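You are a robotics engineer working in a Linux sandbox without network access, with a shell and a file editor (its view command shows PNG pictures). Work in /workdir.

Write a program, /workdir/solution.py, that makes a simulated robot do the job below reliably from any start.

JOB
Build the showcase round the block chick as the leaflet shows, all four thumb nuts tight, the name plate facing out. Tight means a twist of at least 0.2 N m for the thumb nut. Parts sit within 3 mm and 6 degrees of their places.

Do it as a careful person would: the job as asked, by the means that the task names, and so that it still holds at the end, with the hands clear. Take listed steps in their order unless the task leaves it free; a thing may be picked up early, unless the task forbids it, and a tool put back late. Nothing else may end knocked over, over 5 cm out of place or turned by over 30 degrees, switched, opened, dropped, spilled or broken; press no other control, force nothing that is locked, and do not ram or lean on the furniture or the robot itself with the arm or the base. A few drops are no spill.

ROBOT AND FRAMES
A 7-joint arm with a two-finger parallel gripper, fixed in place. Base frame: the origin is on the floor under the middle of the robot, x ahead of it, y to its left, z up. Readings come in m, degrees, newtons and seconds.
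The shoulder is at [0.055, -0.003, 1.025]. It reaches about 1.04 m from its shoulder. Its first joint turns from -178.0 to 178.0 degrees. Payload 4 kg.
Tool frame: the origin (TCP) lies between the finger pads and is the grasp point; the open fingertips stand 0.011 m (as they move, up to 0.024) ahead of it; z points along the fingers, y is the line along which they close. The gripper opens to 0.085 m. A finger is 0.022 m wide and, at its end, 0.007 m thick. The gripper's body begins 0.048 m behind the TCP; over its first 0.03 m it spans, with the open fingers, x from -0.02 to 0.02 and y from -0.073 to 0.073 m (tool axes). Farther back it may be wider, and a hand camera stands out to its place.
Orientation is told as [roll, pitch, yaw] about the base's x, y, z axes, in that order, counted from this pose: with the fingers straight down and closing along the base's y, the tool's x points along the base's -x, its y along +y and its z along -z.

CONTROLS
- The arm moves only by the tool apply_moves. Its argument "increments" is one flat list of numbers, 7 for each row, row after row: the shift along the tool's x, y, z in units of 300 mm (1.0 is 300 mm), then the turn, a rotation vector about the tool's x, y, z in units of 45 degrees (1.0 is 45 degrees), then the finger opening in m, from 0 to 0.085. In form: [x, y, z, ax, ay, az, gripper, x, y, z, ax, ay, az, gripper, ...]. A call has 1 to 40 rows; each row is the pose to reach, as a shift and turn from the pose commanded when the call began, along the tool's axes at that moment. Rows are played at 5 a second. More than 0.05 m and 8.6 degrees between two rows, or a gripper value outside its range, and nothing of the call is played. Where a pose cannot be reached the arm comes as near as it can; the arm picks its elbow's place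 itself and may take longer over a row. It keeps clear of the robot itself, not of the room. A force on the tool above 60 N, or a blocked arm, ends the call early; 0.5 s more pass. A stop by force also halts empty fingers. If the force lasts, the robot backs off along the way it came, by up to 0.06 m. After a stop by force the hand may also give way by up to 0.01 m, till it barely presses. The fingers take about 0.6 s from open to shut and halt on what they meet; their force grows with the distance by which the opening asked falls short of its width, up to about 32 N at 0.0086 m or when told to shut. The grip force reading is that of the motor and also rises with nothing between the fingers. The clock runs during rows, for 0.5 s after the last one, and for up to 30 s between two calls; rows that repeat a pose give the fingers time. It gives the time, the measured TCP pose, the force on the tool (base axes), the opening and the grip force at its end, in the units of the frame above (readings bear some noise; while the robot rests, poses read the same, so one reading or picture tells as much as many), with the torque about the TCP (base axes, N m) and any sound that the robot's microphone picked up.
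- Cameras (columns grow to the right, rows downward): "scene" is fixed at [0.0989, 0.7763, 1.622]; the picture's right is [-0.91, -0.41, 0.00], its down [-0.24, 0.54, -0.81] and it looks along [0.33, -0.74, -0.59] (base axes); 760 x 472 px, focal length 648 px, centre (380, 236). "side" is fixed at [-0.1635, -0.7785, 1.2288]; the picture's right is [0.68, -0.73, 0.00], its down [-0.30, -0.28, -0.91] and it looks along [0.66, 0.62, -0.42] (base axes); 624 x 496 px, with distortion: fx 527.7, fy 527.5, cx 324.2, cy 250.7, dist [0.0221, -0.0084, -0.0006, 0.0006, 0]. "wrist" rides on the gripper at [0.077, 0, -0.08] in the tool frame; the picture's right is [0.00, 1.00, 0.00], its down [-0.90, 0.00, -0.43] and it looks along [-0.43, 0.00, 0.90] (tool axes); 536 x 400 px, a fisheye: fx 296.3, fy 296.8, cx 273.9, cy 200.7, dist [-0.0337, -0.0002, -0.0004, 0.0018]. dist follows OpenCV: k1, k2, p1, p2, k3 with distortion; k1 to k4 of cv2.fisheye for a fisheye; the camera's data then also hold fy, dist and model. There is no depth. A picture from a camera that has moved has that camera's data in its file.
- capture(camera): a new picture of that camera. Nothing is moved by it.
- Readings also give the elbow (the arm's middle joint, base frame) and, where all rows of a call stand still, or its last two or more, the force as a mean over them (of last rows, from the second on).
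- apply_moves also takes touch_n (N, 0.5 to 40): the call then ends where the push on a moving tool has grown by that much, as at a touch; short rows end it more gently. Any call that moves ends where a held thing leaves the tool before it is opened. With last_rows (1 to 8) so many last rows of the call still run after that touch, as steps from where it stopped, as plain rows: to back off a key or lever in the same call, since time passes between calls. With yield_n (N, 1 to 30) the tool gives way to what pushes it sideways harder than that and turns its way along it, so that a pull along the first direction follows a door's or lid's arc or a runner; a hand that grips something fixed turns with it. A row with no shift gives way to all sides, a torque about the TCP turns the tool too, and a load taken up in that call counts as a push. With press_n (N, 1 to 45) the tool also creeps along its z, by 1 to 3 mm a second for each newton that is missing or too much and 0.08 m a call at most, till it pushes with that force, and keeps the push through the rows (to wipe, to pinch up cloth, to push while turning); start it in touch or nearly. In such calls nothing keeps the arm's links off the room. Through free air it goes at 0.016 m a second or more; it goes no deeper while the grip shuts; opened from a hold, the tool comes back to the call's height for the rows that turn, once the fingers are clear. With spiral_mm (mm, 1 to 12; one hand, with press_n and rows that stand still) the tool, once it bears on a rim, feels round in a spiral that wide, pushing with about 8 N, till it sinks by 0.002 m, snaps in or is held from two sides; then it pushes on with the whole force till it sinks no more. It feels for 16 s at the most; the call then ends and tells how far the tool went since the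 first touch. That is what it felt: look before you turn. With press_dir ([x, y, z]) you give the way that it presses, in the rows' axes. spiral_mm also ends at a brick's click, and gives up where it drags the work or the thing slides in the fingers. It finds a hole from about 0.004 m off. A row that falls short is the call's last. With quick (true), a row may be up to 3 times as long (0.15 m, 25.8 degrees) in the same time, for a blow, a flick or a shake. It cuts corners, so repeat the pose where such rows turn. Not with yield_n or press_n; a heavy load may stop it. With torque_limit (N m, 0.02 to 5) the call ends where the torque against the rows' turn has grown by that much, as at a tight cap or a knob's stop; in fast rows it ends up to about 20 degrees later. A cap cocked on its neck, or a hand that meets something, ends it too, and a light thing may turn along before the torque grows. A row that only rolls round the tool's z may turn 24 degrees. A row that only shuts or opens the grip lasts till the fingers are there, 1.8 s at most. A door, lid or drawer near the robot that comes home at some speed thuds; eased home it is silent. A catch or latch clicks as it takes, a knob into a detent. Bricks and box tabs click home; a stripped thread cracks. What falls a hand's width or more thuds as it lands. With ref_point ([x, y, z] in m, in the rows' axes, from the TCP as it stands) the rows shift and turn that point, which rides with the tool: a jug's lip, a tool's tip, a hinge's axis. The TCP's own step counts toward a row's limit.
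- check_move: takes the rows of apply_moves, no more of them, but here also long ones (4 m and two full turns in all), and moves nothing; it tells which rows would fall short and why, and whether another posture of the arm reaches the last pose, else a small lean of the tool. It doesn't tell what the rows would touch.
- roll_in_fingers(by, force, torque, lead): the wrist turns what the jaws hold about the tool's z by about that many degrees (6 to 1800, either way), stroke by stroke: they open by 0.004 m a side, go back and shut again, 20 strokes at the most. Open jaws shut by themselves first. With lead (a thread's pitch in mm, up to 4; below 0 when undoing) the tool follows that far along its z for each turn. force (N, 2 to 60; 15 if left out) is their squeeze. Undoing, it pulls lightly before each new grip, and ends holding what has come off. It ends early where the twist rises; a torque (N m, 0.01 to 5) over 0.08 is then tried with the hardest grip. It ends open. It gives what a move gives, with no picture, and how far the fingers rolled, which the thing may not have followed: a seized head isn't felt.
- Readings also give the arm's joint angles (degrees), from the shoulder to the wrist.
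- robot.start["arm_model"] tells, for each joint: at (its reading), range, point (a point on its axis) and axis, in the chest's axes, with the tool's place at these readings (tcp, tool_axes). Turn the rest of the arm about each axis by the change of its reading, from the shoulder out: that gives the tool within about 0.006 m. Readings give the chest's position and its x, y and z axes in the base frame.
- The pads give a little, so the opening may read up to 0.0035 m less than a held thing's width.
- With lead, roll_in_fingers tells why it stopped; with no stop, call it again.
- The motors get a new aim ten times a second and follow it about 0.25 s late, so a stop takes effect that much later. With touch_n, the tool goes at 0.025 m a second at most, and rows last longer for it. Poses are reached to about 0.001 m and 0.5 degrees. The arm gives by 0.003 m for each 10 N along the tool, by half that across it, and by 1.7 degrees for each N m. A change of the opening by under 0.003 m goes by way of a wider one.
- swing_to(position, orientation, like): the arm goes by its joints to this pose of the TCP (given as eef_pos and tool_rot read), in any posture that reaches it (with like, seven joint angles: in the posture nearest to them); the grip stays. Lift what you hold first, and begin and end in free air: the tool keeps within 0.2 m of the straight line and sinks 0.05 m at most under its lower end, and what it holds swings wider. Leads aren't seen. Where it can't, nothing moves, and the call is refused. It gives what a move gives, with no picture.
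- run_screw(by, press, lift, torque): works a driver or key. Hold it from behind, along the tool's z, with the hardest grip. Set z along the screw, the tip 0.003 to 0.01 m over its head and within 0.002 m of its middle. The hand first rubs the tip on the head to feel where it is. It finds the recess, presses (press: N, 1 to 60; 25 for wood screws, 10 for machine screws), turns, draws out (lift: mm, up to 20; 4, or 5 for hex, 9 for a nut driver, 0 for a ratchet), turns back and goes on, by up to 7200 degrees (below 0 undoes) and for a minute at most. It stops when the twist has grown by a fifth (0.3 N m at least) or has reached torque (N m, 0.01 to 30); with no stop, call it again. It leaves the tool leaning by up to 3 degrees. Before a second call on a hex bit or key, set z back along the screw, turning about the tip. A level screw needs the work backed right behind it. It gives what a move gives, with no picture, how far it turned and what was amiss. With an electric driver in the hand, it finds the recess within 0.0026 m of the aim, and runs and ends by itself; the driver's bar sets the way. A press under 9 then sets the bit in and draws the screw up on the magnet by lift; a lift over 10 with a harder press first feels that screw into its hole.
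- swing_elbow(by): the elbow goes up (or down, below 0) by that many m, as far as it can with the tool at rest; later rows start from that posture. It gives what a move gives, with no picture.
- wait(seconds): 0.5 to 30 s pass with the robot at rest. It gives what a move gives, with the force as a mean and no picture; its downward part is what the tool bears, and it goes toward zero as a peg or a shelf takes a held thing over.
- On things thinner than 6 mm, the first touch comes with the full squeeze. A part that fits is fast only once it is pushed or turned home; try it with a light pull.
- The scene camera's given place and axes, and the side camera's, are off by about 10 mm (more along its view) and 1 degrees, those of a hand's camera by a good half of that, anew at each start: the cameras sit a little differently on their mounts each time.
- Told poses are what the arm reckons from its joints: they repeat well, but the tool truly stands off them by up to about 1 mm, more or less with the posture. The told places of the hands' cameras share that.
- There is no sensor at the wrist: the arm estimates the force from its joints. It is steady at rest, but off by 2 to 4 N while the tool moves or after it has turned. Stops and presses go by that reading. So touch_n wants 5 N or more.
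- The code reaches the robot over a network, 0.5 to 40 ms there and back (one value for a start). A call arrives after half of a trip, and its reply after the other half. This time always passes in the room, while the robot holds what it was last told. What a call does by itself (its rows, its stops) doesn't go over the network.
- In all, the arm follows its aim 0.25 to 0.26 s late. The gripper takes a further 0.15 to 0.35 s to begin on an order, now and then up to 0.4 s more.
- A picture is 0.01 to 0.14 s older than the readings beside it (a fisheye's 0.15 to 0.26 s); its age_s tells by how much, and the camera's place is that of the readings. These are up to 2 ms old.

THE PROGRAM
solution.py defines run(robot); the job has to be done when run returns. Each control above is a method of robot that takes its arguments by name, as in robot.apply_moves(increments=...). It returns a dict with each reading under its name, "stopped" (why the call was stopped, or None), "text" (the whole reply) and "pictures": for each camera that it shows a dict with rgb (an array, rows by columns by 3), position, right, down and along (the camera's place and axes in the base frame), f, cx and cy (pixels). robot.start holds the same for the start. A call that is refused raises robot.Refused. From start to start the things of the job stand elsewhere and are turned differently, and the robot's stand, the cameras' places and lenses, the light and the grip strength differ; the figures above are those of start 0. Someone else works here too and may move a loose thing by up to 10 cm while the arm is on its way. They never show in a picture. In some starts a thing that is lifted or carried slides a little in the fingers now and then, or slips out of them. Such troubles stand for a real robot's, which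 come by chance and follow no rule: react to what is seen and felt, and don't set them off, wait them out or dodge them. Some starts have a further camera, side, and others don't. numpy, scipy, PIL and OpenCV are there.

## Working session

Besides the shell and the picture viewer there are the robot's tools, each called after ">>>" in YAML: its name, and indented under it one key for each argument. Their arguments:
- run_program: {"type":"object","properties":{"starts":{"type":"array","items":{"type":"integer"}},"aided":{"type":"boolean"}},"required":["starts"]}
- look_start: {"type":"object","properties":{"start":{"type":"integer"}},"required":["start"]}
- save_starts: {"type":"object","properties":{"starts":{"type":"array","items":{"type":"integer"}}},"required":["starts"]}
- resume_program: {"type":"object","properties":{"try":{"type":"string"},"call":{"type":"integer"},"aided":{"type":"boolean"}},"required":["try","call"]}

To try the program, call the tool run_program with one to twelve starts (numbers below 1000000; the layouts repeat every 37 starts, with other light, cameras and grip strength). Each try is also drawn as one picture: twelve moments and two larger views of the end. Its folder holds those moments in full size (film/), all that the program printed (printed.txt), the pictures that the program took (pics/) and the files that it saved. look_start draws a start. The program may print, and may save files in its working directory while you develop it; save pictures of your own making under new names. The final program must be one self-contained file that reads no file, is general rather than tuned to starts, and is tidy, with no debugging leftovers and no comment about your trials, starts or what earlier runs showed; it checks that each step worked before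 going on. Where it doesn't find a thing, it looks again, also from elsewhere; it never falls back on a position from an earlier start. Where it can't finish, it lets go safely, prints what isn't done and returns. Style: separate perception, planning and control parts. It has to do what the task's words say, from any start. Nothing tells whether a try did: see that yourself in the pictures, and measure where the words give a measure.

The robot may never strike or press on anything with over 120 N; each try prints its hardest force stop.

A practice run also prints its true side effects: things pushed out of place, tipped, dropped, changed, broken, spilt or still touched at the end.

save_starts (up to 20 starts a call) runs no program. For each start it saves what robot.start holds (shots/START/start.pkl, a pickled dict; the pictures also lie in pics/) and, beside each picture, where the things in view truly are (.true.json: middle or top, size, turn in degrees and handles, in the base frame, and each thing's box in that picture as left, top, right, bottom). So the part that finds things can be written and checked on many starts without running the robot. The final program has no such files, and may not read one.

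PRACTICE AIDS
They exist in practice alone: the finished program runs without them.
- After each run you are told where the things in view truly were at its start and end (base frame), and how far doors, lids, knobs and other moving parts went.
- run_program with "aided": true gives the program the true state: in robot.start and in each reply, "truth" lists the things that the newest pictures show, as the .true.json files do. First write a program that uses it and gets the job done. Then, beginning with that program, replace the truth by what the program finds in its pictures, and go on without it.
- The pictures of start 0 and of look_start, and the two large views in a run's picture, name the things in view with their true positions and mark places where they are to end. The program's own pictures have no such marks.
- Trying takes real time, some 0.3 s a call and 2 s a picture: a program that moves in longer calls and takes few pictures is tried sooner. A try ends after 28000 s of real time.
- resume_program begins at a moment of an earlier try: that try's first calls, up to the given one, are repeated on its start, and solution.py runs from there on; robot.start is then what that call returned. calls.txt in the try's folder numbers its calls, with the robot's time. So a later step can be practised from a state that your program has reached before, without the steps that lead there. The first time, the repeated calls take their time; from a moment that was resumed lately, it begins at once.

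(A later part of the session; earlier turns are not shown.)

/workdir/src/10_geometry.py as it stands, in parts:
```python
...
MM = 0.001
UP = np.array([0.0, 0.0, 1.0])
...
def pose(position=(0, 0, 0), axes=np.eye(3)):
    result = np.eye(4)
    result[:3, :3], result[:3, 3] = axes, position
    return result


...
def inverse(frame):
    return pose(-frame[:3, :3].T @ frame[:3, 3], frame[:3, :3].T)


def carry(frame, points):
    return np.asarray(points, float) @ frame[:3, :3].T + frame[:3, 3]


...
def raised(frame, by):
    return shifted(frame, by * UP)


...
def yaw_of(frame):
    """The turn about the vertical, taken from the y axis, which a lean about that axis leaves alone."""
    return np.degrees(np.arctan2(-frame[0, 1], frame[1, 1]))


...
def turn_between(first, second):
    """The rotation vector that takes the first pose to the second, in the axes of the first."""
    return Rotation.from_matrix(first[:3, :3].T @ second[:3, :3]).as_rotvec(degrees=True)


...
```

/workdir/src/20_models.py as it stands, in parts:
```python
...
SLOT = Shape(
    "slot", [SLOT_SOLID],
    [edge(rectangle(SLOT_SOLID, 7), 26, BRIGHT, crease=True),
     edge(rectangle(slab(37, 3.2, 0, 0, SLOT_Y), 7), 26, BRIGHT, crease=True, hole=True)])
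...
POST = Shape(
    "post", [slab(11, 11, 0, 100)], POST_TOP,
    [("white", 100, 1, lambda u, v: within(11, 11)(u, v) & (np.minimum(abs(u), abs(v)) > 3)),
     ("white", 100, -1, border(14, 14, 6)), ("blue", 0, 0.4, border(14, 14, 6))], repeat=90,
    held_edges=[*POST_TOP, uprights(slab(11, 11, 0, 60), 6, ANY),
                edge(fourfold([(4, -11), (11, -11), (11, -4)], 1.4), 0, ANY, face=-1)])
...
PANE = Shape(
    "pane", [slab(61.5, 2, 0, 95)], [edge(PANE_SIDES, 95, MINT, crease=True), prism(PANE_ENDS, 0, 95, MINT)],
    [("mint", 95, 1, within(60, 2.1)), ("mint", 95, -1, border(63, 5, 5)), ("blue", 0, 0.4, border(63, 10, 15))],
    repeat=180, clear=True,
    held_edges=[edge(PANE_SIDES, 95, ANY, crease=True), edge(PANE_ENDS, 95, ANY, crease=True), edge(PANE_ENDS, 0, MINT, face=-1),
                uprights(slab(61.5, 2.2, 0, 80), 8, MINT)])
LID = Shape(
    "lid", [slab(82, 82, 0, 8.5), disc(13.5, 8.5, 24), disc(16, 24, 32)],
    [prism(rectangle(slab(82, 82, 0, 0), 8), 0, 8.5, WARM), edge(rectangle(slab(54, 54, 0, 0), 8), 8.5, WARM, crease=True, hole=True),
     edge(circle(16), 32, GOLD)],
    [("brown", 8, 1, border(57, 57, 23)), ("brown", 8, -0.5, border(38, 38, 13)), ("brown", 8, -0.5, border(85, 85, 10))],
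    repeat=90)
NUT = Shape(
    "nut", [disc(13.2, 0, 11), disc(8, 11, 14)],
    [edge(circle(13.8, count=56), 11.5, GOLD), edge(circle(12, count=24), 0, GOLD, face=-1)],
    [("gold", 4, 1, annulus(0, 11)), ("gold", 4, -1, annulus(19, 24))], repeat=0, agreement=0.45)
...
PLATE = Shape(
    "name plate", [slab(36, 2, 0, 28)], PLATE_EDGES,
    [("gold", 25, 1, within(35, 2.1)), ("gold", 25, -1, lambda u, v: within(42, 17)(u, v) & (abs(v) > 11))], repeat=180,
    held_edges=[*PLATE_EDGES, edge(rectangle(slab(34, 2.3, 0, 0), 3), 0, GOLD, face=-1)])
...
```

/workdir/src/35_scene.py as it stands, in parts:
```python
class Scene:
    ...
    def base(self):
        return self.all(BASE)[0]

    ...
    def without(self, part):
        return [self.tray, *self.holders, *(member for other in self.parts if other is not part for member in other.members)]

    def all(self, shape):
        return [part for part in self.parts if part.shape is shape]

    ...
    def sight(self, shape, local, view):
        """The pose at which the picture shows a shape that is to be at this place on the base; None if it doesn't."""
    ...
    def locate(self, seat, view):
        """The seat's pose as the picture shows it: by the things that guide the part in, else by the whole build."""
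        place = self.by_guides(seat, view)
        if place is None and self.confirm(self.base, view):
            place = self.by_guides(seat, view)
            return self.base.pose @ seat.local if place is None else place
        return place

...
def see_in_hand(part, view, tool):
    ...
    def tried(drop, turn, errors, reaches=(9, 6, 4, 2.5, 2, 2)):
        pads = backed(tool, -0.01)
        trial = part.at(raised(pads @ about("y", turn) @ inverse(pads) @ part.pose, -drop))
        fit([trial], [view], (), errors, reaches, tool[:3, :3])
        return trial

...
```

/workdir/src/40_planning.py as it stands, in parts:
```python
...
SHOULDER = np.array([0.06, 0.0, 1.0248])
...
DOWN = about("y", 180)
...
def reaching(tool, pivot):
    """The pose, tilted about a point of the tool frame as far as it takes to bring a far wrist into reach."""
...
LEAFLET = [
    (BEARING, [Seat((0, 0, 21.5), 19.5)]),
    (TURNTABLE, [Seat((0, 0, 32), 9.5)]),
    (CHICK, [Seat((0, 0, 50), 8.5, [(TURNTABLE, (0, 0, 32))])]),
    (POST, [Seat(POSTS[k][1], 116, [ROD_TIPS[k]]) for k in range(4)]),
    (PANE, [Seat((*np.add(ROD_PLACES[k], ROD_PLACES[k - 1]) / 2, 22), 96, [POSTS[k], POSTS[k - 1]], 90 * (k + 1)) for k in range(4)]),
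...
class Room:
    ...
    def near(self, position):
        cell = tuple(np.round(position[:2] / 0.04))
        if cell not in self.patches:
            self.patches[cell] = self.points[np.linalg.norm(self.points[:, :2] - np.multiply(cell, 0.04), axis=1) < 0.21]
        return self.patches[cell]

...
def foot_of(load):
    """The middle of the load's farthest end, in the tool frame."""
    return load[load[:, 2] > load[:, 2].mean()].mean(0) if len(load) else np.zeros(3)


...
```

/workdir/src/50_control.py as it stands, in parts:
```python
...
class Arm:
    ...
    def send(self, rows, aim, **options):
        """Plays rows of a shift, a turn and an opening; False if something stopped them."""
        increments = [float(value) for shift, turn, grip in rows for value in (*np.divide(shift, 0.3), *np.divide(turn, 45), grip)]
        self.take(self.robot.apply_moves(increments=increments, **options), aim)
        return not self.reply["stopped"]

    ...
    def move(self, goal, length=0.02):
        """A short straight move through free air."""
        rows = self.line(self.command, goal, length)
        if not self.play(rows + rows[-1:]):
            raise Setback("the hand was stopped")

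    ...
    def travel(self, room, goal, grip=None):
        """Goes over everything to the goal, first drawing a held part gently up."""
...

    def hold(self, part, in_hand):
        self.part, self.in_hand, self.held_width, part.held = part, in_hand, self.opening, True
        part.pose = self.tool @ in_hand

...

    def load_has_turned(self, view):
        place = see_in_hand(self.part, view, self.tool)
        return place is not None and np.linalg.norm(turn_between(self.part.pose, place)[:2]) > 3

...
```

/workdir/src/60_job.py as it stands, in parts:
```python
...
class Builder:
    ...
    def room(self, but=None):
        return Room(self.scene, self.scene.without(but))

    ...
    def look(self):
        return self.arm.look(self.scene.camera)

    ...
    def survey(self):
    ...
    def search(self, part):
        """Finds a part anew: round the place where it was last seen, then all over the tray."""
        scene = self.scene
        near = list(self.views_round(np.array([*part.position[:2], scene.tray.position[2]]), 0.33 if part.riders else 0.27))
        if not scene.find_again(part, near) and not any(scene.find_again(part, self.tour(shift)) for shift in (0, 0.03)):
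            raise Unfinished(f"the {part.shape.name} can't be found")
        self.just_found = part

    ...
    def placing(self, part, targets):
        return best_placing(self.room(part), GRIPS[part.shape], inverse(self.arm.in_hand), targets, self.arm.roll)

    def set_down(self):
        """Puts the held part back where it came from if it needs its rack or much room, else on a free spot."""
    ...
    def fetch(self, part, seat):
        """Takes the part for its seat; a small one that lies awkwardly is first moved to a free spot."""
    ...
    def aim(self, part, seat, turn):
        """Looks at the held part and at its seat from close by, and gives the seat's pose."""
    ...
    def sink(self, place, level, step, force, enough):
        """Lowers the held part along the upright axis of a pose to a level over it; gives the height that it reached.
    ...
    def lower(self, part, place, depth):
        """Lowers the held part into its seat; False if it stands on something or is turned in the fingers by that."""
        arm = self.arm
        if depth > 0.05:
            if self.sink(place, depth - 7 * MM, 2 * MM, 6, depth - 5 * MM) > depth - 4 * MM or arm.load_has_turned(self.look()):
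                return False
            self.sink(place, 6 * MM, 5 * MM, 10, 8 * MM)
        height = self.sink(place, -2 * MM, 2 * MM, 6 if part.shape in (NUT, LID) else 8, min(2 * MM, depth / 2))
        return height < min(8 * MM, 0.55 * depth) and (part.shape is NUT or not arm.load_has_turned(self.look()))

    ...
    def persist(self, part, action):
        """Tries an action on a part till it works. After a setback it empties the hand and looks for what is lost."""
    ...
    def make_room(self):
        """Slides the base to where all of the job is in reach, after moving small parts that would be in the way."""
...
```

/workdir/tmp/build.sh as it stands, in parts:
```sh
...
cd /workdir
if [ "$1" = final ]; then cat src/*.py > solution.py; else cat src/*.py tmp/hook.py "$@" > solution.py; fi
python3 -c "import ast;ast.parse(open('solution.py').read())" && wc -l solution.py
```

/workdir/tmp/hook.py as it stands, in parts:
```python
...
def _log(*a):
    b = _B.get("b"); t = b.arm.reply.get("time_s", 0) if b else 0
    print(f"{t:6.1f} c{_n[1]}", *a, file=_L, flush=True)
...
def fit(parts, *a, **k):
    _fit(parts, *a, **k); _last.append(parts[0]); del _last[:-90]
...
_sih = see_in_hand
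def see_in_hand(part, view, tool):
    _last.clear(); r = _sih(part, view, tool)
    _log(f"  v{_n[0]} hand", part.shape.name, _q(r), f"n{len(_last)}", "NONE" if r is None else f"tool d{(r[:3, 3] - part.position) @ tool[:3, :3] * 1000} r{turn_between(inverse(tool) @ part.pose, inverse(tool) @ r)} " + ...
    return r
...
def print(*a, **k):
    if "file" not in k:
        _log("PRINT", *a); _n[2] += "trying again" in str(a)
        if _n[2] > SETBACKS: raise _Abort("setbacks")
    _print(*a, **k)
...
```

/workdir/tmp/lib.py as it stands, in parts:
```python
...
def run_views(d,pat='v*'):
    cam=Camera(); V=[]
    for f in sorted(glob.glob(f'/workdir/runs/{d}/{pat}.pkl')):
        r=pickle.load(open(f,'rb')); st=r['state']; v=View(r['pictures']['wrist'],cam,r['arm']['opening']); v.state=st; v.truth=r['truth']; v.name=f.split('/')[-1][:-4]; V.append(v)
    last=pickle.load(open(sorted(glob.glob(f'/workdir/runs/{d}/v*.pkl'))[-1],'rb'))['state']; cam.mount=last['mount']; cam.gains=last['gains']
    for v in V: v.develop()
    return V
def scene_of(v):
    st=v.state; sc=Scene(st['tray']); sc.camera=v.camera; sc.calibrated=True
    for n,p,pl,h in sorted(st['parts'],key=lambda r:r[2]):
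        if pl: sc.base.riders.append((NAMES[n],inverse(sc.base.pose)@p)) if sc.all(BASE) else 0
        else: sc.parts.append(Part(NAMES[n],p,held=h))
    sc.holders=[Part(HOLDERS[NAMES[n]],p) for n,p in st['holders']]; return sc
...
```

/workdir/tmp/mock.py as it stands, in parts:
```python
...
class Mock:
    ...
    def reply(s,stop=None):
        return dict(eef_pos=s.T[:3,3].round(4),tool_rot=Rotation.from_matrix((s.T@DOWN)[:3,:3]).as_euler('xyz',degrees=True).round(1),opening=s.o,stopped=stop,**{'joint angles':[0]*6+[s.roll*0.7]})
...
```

View /workdir/tmp/m.png

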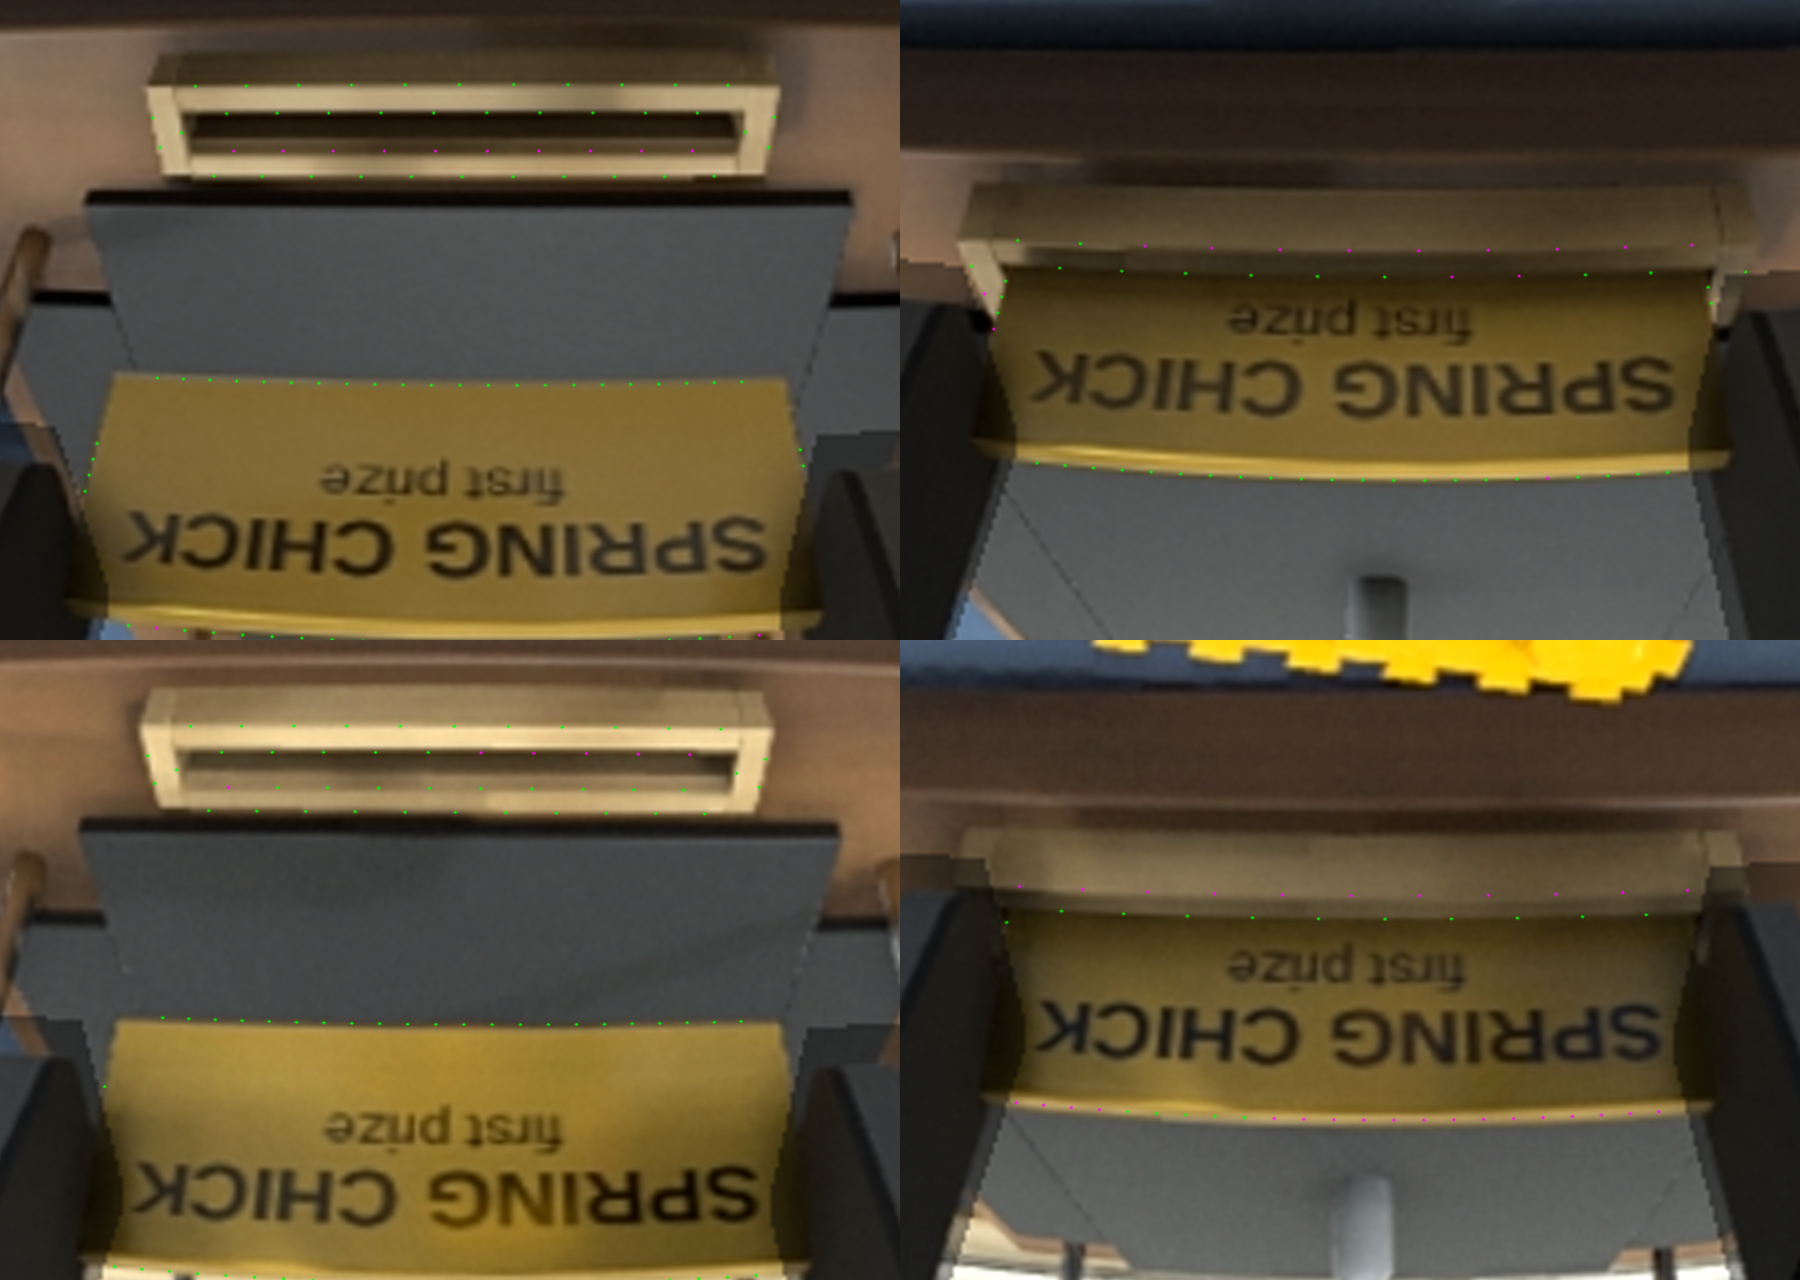

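```bash
cd /workdir; export OMP_NUM_THREADS=1; cat > tmp/a9.py <<'E'
exec(open('tmp/lib.py').read()); import re
for d in ('013_start2','013_start8','013_start13','013_start36'):
    V={int(v.name[1:4]):v for v in run_views(d) if 'view_from' not in v.name}; print(d); T=None
    for l in open(f'runs/{d}/log.txt'):
        m=re.search(r'v(\d+) sight slot',l)
        if m:
            n=int(m[1]); v=V[n]; sc=scene_of(v); p=sc.all(PLATE)[0]; p.pose=see_in_hand(p,v,v.state['tool']); ih=inverse(v.state['tool'])@p.pose
            s=sc.sight(SLOT,np.eye(4),v); place=s@LEAFLET[-1][1][0].local; place2=sc.locate(LEAFLET[-1][1][0],v); T=None
        m=re.search(r"touch': 8\} \[(.*?)\] \[(.*?)\]",l)
        if m and T is None: T=pose(np.array(m[1].split(),float)*MM,Rotation.from_euler('xyz',np.array(m[2].split(),float),degrees=True).as_matrix())@DOWN
        m=re.search(r'sink to -2.0: (\S+)',l)
        if m:
            ok=float(m[1])<4
            if ok and n+1 in V: T=V[n+1].state['tool']
            e=inverse(place2)@T@ih; e2=inverse(place)@T@ih
            print('  ',m[1],'IN ' if ok else '   ',e[:2,3]*1000,turn_between(np.eye(4),e),'| slot-fit',e2[:2,3]*1000,round(yaw_of(e2),1))
E
python3 tmp/a9.py
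```

```text
013_start2
   8.6     [ 0.48 -0.1 ] [ 0.2  -0.15  0.12] | slot-fit [ 0.35 -0.1 ] 0.0
   1.0 IN  [ 0.12 -0.15] [ 0.03 -0.06 -0.16] | slot-fit [-0.12 -0.15] -0.3
   9.5     [1.05 0.24] [ 0.02 -0.35  0.14] | slot-fit [1.27 0.24] 0.3
   1.3 IN  [ 0.14 -0.31] [-0.43 -0.05  0.08] | slot-fit [ 0.2  -0.31] 0.1
   9.2     [-1.43  0.  ] [ 0.1   0.11 -0.02] | slot-fit [-1.95  0.01] -0.3
   1.4 IN  [-0.06 -1.35] [-0.1 -0.   0. ] | slot-fit [-0.28 -1.35] -0.1
   9.1     [1.07 1.09] [ 0.13 -0.01  0.1 ] | slot-fit [1.13 1.09] 0.1
   9.5     [-0.77 -2.  ] [-0.19  0.19 -0.34] | slot-fit [-1.14 -2.  ] -0.6
   8.9     [-2.09  1.37] [-0.05  0.07  0.14] | slot-fit [-1.6   1.36] 0.4
   9.1     [ 1.05 -0.81] [ 0.01 -0.54  0.4 ] | slot-fit [ 0.53 -0.82] 0.1
   1.1 IN  [-0.25 -0.4 ] [-0.1  -0.15  0.26] | slot-fit [-0.06 -0.4 ] 0.4
   9.3     [0.28 0.12] [ 0.37 -0.39  0.28] | slot-fit [0.05 0.12] 0.1
   9.6     [ 1.38 -0.36] [ 0.01 -0.23  0.33] | slot-fit [ 1.29 -0.36] 0.3
013_start8
   0.7 IN  [-0.19 -0.36] [ 0.02  0.02 -0.13] | slot-fit [-0.22 -0.36] -0.2
   1.0 IN  [ 0.14 -0.27] [ 0.09 -0.08 -0.31] | slot-fit [-0.02 -0.27] -0.4
   9.1     [0.96 0.74] [ 0.39 -0.41 -0.29] | slot-fit [0.69 0.74] -0.4
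   8.0     [0.52 1.88] [ 0.27 -0.07 -0.14] | slot-fit [0.41 1.88] -0.2
   8.8     [-1.34  0.23] [0.16 0.33 0.38] | slot-fit [-1.74  0.24] 0.1
   0.9 IN  [-0.91 -0.64] [0.07 0.04 0.14] | slot-fit [-0.95 -0.64] 0.1
   7.5     [1.72 1.96] [-0.09 -0.16 -0.35] | slot-fit [1.39 1.95] -0.5
   10.5     [-1.36 -0.33] [ 0.11  0.27 -0.15] | slot-fit [-1.6  -0.33] -0.3
   9.8     [-0.97  1.8 ] [-0.01 -0.04 -0.08] | slot-fit [-1.05  1.8 ] -0.1
   9.5     [ 2.31 -1.31] [ 0.37 -0.52 -0.12] | slot-fit [ 1.82 -1.32] -0.4
013_start13
   8.6     [ 0.1  -0.36] [ 0.    0.52 -0.2 ] | slot-fit [ 0.23 -0.36] -0.1
   8.7     [-0.62  0.44] [ 0.09  0.37 -0.15] | slot-fit [-0.68  0.44] -0.2
   8.2     [ 0.84 -0.66] [ 0.08 -0.18 -0.18] | slot-fit [ 0.93 -0.66] -0.1
   0.8 IN  [-0.37  0.28] [-0.11  0.14  0.04] | slot-fit [0.01 0.28] 0.3
   9.0     [-1.16 -0.28] [-0.18  0.38 -0.15] | slot-fit [-1.22 -0.28] -0.2
   1.0 IN  [-0.07 -0.55] [0.25 0.22 0.  ] | slot-fit [-0.07 -0.55] 0.0
   0.7 IN  [1.08 1.02] [0.02 0.34 0.15] | slot-fit [0.75 1.02] -0.0
   9.0     [-0.91 -1.84] [ 0.02 -0.14 -0.1 ] | slot-fit [-1.25 -1.84] -0.3
   8.7     [-1.05  0.94] [-0.26  0.3  -0.07] | slot-fit [-1.    0.94] -0.0
   8.1     [ 0.94 -1.05] [-0.22 -0.05  0.02] | slot-fit [ 1.   -1.04] 0.1
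   8.3     [0.56 0.3 ] [ 0.08  0.16 -0.16] | slot-fit [0.63 0.3 ] -0.1
013_start36
   9.8     [-0.03  0.08] [-0.13 -0.04  0.26] | slot-fit [-0.46  0.08] 0.0
   1.6 IN  [ 0.06 -0.55] [-0.08 -0.13 -0.03] | slot-fit [-0.11 -0.55] -0.1
   9.6     [1.12 0.5 ] [ 0.03 -0.01  0.03] | slot-fit [0.78 0.5 ] -0.2
   9.8     [0.12 1.09] [-0.03 -0.1  -0.1 ] | slot-fit [-0.27  1.09] -0.3
   10.1     [-1.21  0.33] [ 0.18 -0.15  0.07] | slot-fit [-1.2   0.33] 0.1
   10.2     [ 0.59 -1.03] [ 0.11 -0.17  0.01] | slot-fit [ 1.12 -1.02] 0.3
   10.1     [1.05 1.29] [ 0.1  -0.06 -0.02] | slot-fit [0.46 1.28] -0.4
   10.2     [-1.06 -1.13] [-0.03  0.18  0.07] | slot-fit [-1.3  -1.12] -0.1
   10.3     [-1.22  1.21] [ 0.13 -0.08  0.03] | slot-fit [-2.2   1.22] -0.6
```

```bash
cd /workdir; python3 - <<'E'
def sub(f,a,b):
    s=open(f).read(); assert a in s,(f,a); open(f,'w').write(s.replace(a,b))
sub('src/35_scene.py','def see_in_hand(part, view, tool):','def see_in_hand(part, view, tool, others=()):')
sub('src/35_scene.py','fit([trial], [view], (), errors, reaches, tool[:3, :3])','fit([trial], [view], others, errors, reaches, tool[:3, :3])')
sub('src/50_control.py','''    def load_has_turned(self, view):
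        place = see_in_hand(self.part, view, self.tool)''','''    def load_has_turned(self, view, others):
        place = see_in_hand(self.part, view, self.tool, others)''')
sub('src/50_control.py','''    def hold(self, part''','''    def seek(self):
        """Presses the held part down while feeling round for the opening."""
        self.send([((0, 0, 0), (0, 0, 0), self.grip)] * 2, None, press_n=9, spiral_mm=3, press_dir=(-self.command[2, :3]).tolist())

    def hold(self, part''')
sub('src/60_job.py','arm.load_has_turned(self.look())','arm.load_has_turned(self.look(), self.scene.without(part))')
sub('src/60_job.py','(part.shape is NUT or not arm','(part.shape not in (POST, PANE, LID) or not arm')
sub('tmp/hook.py','def see_in_hand(part, view, tool):\n    _last.clear(); r = _sih(part, view, tool)','def see_in_hand(part, view, tool, *a):\n    _last.clear(); r = _sih(part, view, tool, *a)')
E
cat > tmp/x_spiral.py <<'E'
def _trial(self, part, seat, probes):
    arm = self.arm
    self.fetch(part, seat)
    turn = self.placing(part, [(self.scene.base.pose @ seat.local, seat.depth + 5 * MM)])[2]
    for probe, seek in probes:
        place = self.aim(part, seat, turn) @ pose((*np.multiply(probe, MM), 0))
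        entry = place @ pose((seat.depth + 8 * MM) * UP) @ inverse(arm.in_hand)
        arm.travel(self.room(part), reaching(entry, foot_of(arm.load)))
        h = self.sink(place, max(-2 * MM, seat.depth - 12 * MM), 2 * MM, 6, 1)
        _log("PROBE", part.shape.name, probe, f"{h*1000:.1f}", carry(inverse(place), part.position) * 1000)
        if seek and (h > seat.depth - 4 * MM):
            arm.seek()
            _log("SEEK", carry(inverse(place), part.position) * 1000, [l for l in arm.reply["text"].split("\n") if not l.startswith(("chest", "elbow", "joint", "eef", "tool_rot", "time", "open", "grasp"))])
        arm.move(reaching(raised(arm.command, entry[2, 3] - arm.command[2, 3]), foot_of(arm.load)), 0.01)
    self.set_down()
def _build(self):
    self.survey(); self.make_room()
    S = dict(LEAFLET); near = lambda sh: min(self.scene.all(sh), key=lambda part: np.linalg.norm(part.position - SHOULDER))
    for shape, seat, probes in ((PLATE, S[PLATE][0], [((1.2, 0), 1), ((0, 1.6), 1), ((-1.2, -1.2), 1), ((0, 0), 1)]),
                                (NUT, S[NUT][0], [((0, 0), 0), ((0, 0), 1), ((1.5, 0), 1), ((0, -1.5), 1), ((0.8, 0), 0), ((0, 0.8), 0)]),
                                (POST, S[POST][1], [((1.5, 0), 1), ((0, 1.5), 1)])):
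        part = near(shape)
        self.persist(part, lambda: _trial(self, part, seat, probes))
Builder.build = _build
LIMIT, SETBACKS = 420, 3
E
tmp/build.sh tmp/x_spiral.py
```

```text
1799 solution.py
```

>>> run_program:
  starts: [13,0,2,36]
  aided: true

```text
start 13: the program ran to its end; ended at 315 s after 178 calls; force stops 0; side effects: case nut0 is still touched; picture: runs/014_start13/film.png
truly, at the start (base frame, m): showcase base middle [0.542, 0.376, 0.816], turned 138.0 degrees; thrust bearing middle [0.431, 0.264, 0.754], turned -123.0 degrees; red turntable middle [0.646, 0.089, 0.762], turned -9.0 degrees; block chick middle [0.686, 0.291, 0.776], turned 26.0 degrees; showcase lid middle [0.771, 0.198, 0.765], turned -45.0 degrees; slotted post middle [0.329, 0.407, 0.799], turned -45.0 degrees; clear pane middle [0.244, 0.513, 0.797], turned -45.0 degrees; slotted post middle [0.378, 0.456, 0.799], turned -45.0 degrees; clear pane middle [0.286, 0.555, 0.797], turned -45.0 degrees; slotted post middle [0.428, 0.506, 0.799], turned -45.0 degrees; clear pane middle [0.329, 0.598, 0.797], turned -45.0 degrees; slotted post middle [0.477, 0.555, 0.799], turned -45.0 degrees; clear pane middle [0.371, 0.64, 0.797], turned -45.0 degrees; name plate middle [0.707, 0.332, 0.763], turned -45.0 degrees; thumb nut middle [0.17, 0.452, 0.747], turned 18.0 degrees; thumb nut middle [0.202, 0.509, 0.756], turned 31.0 degrees
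truly, at the end (base frame, m): showcase base middle [0.5, 0.383, 0.842], turned 140.0 degrees; thrust bearing middle [0.429, 0.266, 0.754], turned -115.0 degrees; red turntable middle [0.646, 0.089, 0.762], turned -9.0 degrees; block chick middle [0.686, 0.291, 0.776], turned 26.0 degrees; showcase lid middle [0.771, 0.198, 0.765], turned -45.0 degrees; slotted post middle [0.329, 0.407, 0.799], turned -45.0 degrees; clear pane middle [0.244, 0.513, 0.797], turned -45.0 degrees; slotted post middle [0.378, 0.456, 0.799], turned -45.0 degrees; clear pane middle [0.286, 0.555, 0.797], turned -45.0 degrees; slotted post middle [0.428, 0.506, 0.799], turned -45.0 degrees; clear pane middle [0.329, 0.598, 0.797], turned -45.0 degrees; slotted post middle [0.477, 0.555, 0.799], turned -45.0 degrees; clear pane middle [0.371, 0.64, 0.797], turned -45.0 degrees; name plate middle [0.707, 0.332, 0.763], turned -44.0 degrees; thumb nut middle [0.416, 0.366, 0.934], turned -131.0 degrees; thumb nut middle [0.202, 0.509, 0.756], turned 31.0 degrees
nut: its seat isn't where it was; trying again
nut: the fingers didn't shut on it; trying again
nut: its seat isn't where it was; trying again
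ABORT setbacks

start 0: the program ran to its end; ended at 349 s after 172 calls; force stops 0; side effects: case nut2 is still touched; picture: runs/014_start0/film.png
truly, at the start (base frame, m): showcase base middle [0.485, -0.189, 0.816], turned 7.0 degrees; thrust bearing middle [0.469, -0.358, 0.754], turned 166.0 degrees; red turntable middle [0.38, -0.525, 0.762], turned -90.0 degrees; block chick middle [0.532, -0.373, 0.776], turned 7.0 degrees; showcase lid middle [0.535, -0.505, 0.765], turned -90.0 degrees; slotted post middle [0.37, -0.045, 0.799], turned -90.0 degrees; clear pane middle [0.385, 0.09, 0.797], turned -90.0 degrees; slotted post middle [0.44, -0.045, 0.799], turned -90.0 degrees; clear pane middle [0.445, 0.09, 0.797], turned -90.0 degrees; slotted post middle [0.51, -0.045, 0.799], turned -90.0 degrees; clear pane middle [0.505, 0.09, 0.797], turned -90.0 degrees; slotted post middle [0.58, -0.045, 0.799], turned -90.0 degrees; clear pane middle [0.565, 0.09, 0.797], turned -90.0 degrees; name plate middle [0.585, -0.365, 0.763], turned -90.0 degrees; thumb nut middle [0.297, -0.384, 0.747], turned 74.0 degrees; thumb nut middle [0.289, -0.276, 0.747], turned 69.0 degrees
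truly, at the end (base frame, m): showcase base middle [0.507, -0.161, 0.816], turned 4.0 degrees; thrust bearing middle [0.469, -0.358, 0.754], turned 166.0 degrees; red turntable middle [0.38, -0.525, 0.762], turned -90.0 degrees; block chick middle [0.532, -0.373, 0.776], turned 7.0 degrees; showcase lid middle [0.535, -0.505, 0.765], turned -90.0 degrees; slotted post middle [0.37, -0.045, 0.799], turned -90.0 degrees; clear pane middle [0.385, 0.09, 0.797], turned -90.0 degrees; slotted post middle [0.44, -0.045, 0.799], turned -90.0 degrees; clear pane middle [0.445, 0.09, 0.797], turned -90.0 degrees; slotted post middle [0.51, -0.045, 0.799], turned -90.0 degrees; clear pane middle [0.505, 0.09, 0.797], turned -90.0 degrees; slotted post middle [0.581, -0.045, 0.799], turned -99.0 degrees; clear pane middle [0.565, 0.09, 0.797], turned -90.0 degrees; name plate middle [0.585, -0.364, 0.763], turned -89.0 degrees; thumb nut middle [0.297, -0.384, 0.747], turned 74.0 degrees; thumb nut middle [0.289, -0.276, 0.747], turned 69.0 degrees
nut: it has slid in the fingers; trying again
nut: it has slid in the fingers; trying again
nut: it has slid in the fingers; trying again
ABORT setbacks

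start 2: the program ran to its end; ended at 271 s after 136 calls; force stops 1, the hardest at 60 N; side effects: case base is still touched; case nut1 is still touched; picture: runs/014_start2/film.png
truly, at the start (base frame, m): showcase base middle [0.499, -0.095, 0.816], turned 101.0 degrees; thrust bearing middle [0.405, -0.27, 0.754], turned 77.0 degrees; red turntable middle [0.387, -0.367, 0.762], turned 93.0 degrees; block chick middle [0.49, -0.25, 0.776], turned -175.0 degrees; showcase lid middle [0.535, -0.405, 0.765], turned -90.0 degrees; slotted post middle [0.37, 0.055, 0.799], turned -90.0 degrees; clear pane middle [0.385, 0.19, 0.797], turned -90.0 degrees; slotted post middle [0.44, 0.055, 0.799], turned -90.0 degrees; clear pane middle [0.445, 0.19, 0.797], turned -90.0 degrees; slotted post middle [0.51, 0.055, 0.799], turned -90.0 degrees; clear pane middle [0.505, 0.19, 0.797], turned -90.0 degrees; slotted post middle [0.58, 0.055, 0.799], turned -90.0 degrees; clear pane middle [0.565, 0.19, 0.797], turned -90.0 degrees; name plate middle [0.585, -0.265, 0.763], turned -90.0 degrees; thumb nut middle [0.387, 0.291, 0.75], turned -16.0 degrees; thumb nut middle [0.294, 0.129, 0.747], turned -14.0 degrees
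truly, at the end (base frame, m): showcase base middle [0.466, -0.151, 0.816], turned 130.0 degrees; thrust bearing middle [0.405, -0.27, 0.754], turned 77.0 degrees; red turntable middle [0.387, -0.367, 0.762], turned 93.0 degrees; block chick middle [0.505, -0.268, 0.776], turned -156.0 degrees; showcase lid middle [0.535, -0.405, 0.765], turned -90.0 degrees; slotted post middle [0.37, 0.055, 0.799], turned -90.0 degrees; clear pane middle [0.385, 0.19, 0.797], turned -90.0 degrees; slotted post middle [0.44, 0.055, 0.799], turned -90.0 degrees; clear pane middle [0.445, 0.19, 0.797], turned -90.0 degrees; slotted post middle [0.51, 0.055, 0.799], turned -90.0 degrees; clear pane middle [0.505, 0.19, 0.797], turned -90.0 degrees; slotted post middle [0.58, 0.055, 0.799], turned -90.0 degrees; clear pane middle [0.565, 0.19, 0.797], turned -90.0 degrees; name plate middle [0.586, -0.264, 0.763], turned -90.0 degrees; thumb nut middle [0.387, 0.291, 0.75], turned -16.0 degrees; thumb nut middle [0.362, -0.149, 0.888], turned -6.0 degrees
nut: it has slid in the fingers; trying again
nut: its seat isn't where it was; trying again
nut: its seat isn't where it was; trying again
ABORT setbacks

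start 36: the program ran to its end; ended at 368 s after 192 calls; force stops 0; side effects: case nut2 is still touched; picture: runs/014_start36/film.png
truly, at the start (base frame, m): showcase base middle [0.505, -0.015, 0.816], turned -90.0 degrees; thrust bearing middle [0.363, 0.05, 0.754], turned 39.0 degrees; red turntable middle [0.38, -0.325, 0.762], turned -90.0 degrees; block chick middle [0.484, -0.165, 0.776], turned -90.0 degrees; showcase lid middle [0.535, -0.305, 0.765], turned -90.0 degrees; slotted post middle [0.37, 0.155, 0.799], turned -90.0 degrees; clear pane middle [0.385, 0.29, 0.797], turned -90.0 degrees; slotted post middle [0.44, 0.155, 0.799], turned -90.0 degrees; clear pane middle [0.445, 0.29, 0.797], turned -90.0 degrees; slotted post middle [0.51, 0.155, 0.799], turned -90.0 degrees; clear pane middle [0.505, 0.29, 0.797], turned -90.0 degrees; slotted post middle [0.58, 0.155, 0.799], turned -90.0 degrees; clear pane middle [0.565, 0.29, 0.797], turned -90.0 degrees; name plate middle [0.585, -0.165, 0.763], turned -90.0 degrees; thumb nut middle [0.604, 0.108, 0.756], turned 14.0 degrees; thumb nut middle [0.288, -0.285, 0.747], turned 154.0 degrees
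truly, at the end (base frame, m): showcase base middle [0.507, -0.011, 0.816], turned -99.0 degrees; thrust bearing middle [0.363, 0.05, 0.754], turned 39.0 degrees; red turntable middle [0.38, -0.325, 0.762], turned -90.0 degrees; block chick middle [0.484, -0.165, 0.776], turned -90.0 degrees; showcase lid middle [0.535, -0.305, 0.765], turned -90.0 degrees; slotted post middle [0.37, 0.155, 0.799], turned -90.0 degrees; clear pane middle [0.385, 0.29, 0.797], turned -90.0 degrees; slotted post middle [0.44, 0.155, 0.799], turned -90.0 degrees; clear pane middle [0.445, 0.29, 0.797], turned -90.0 degrees; slotted post middle [0.51, 0.155, 0.799], turned -90.0 degrees; clear pane middle [0.505, 0.29, 0.797], turned -90.0 degrees; slotted post middle [0.58, 0.155, 0.799], turned -90.0 degrees; clear pane middle [0.565, 0.29, 0.797], turned -90.0 degrees; name plate middle [0.585, -0.165, 0.763], turned -90.0 degrees; thumb nut middle [0.393, -0.193, 0.756], turned -62.0 degrees; thumb nut middle [0.288, -0.285, 0.747], turned 154.0 degrees
nut: it has slid in the fingers; trying again
nut: its seat isn't where it was; trying again
nut: it has slid in the fingers; trying again
ABORT setbacks
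```

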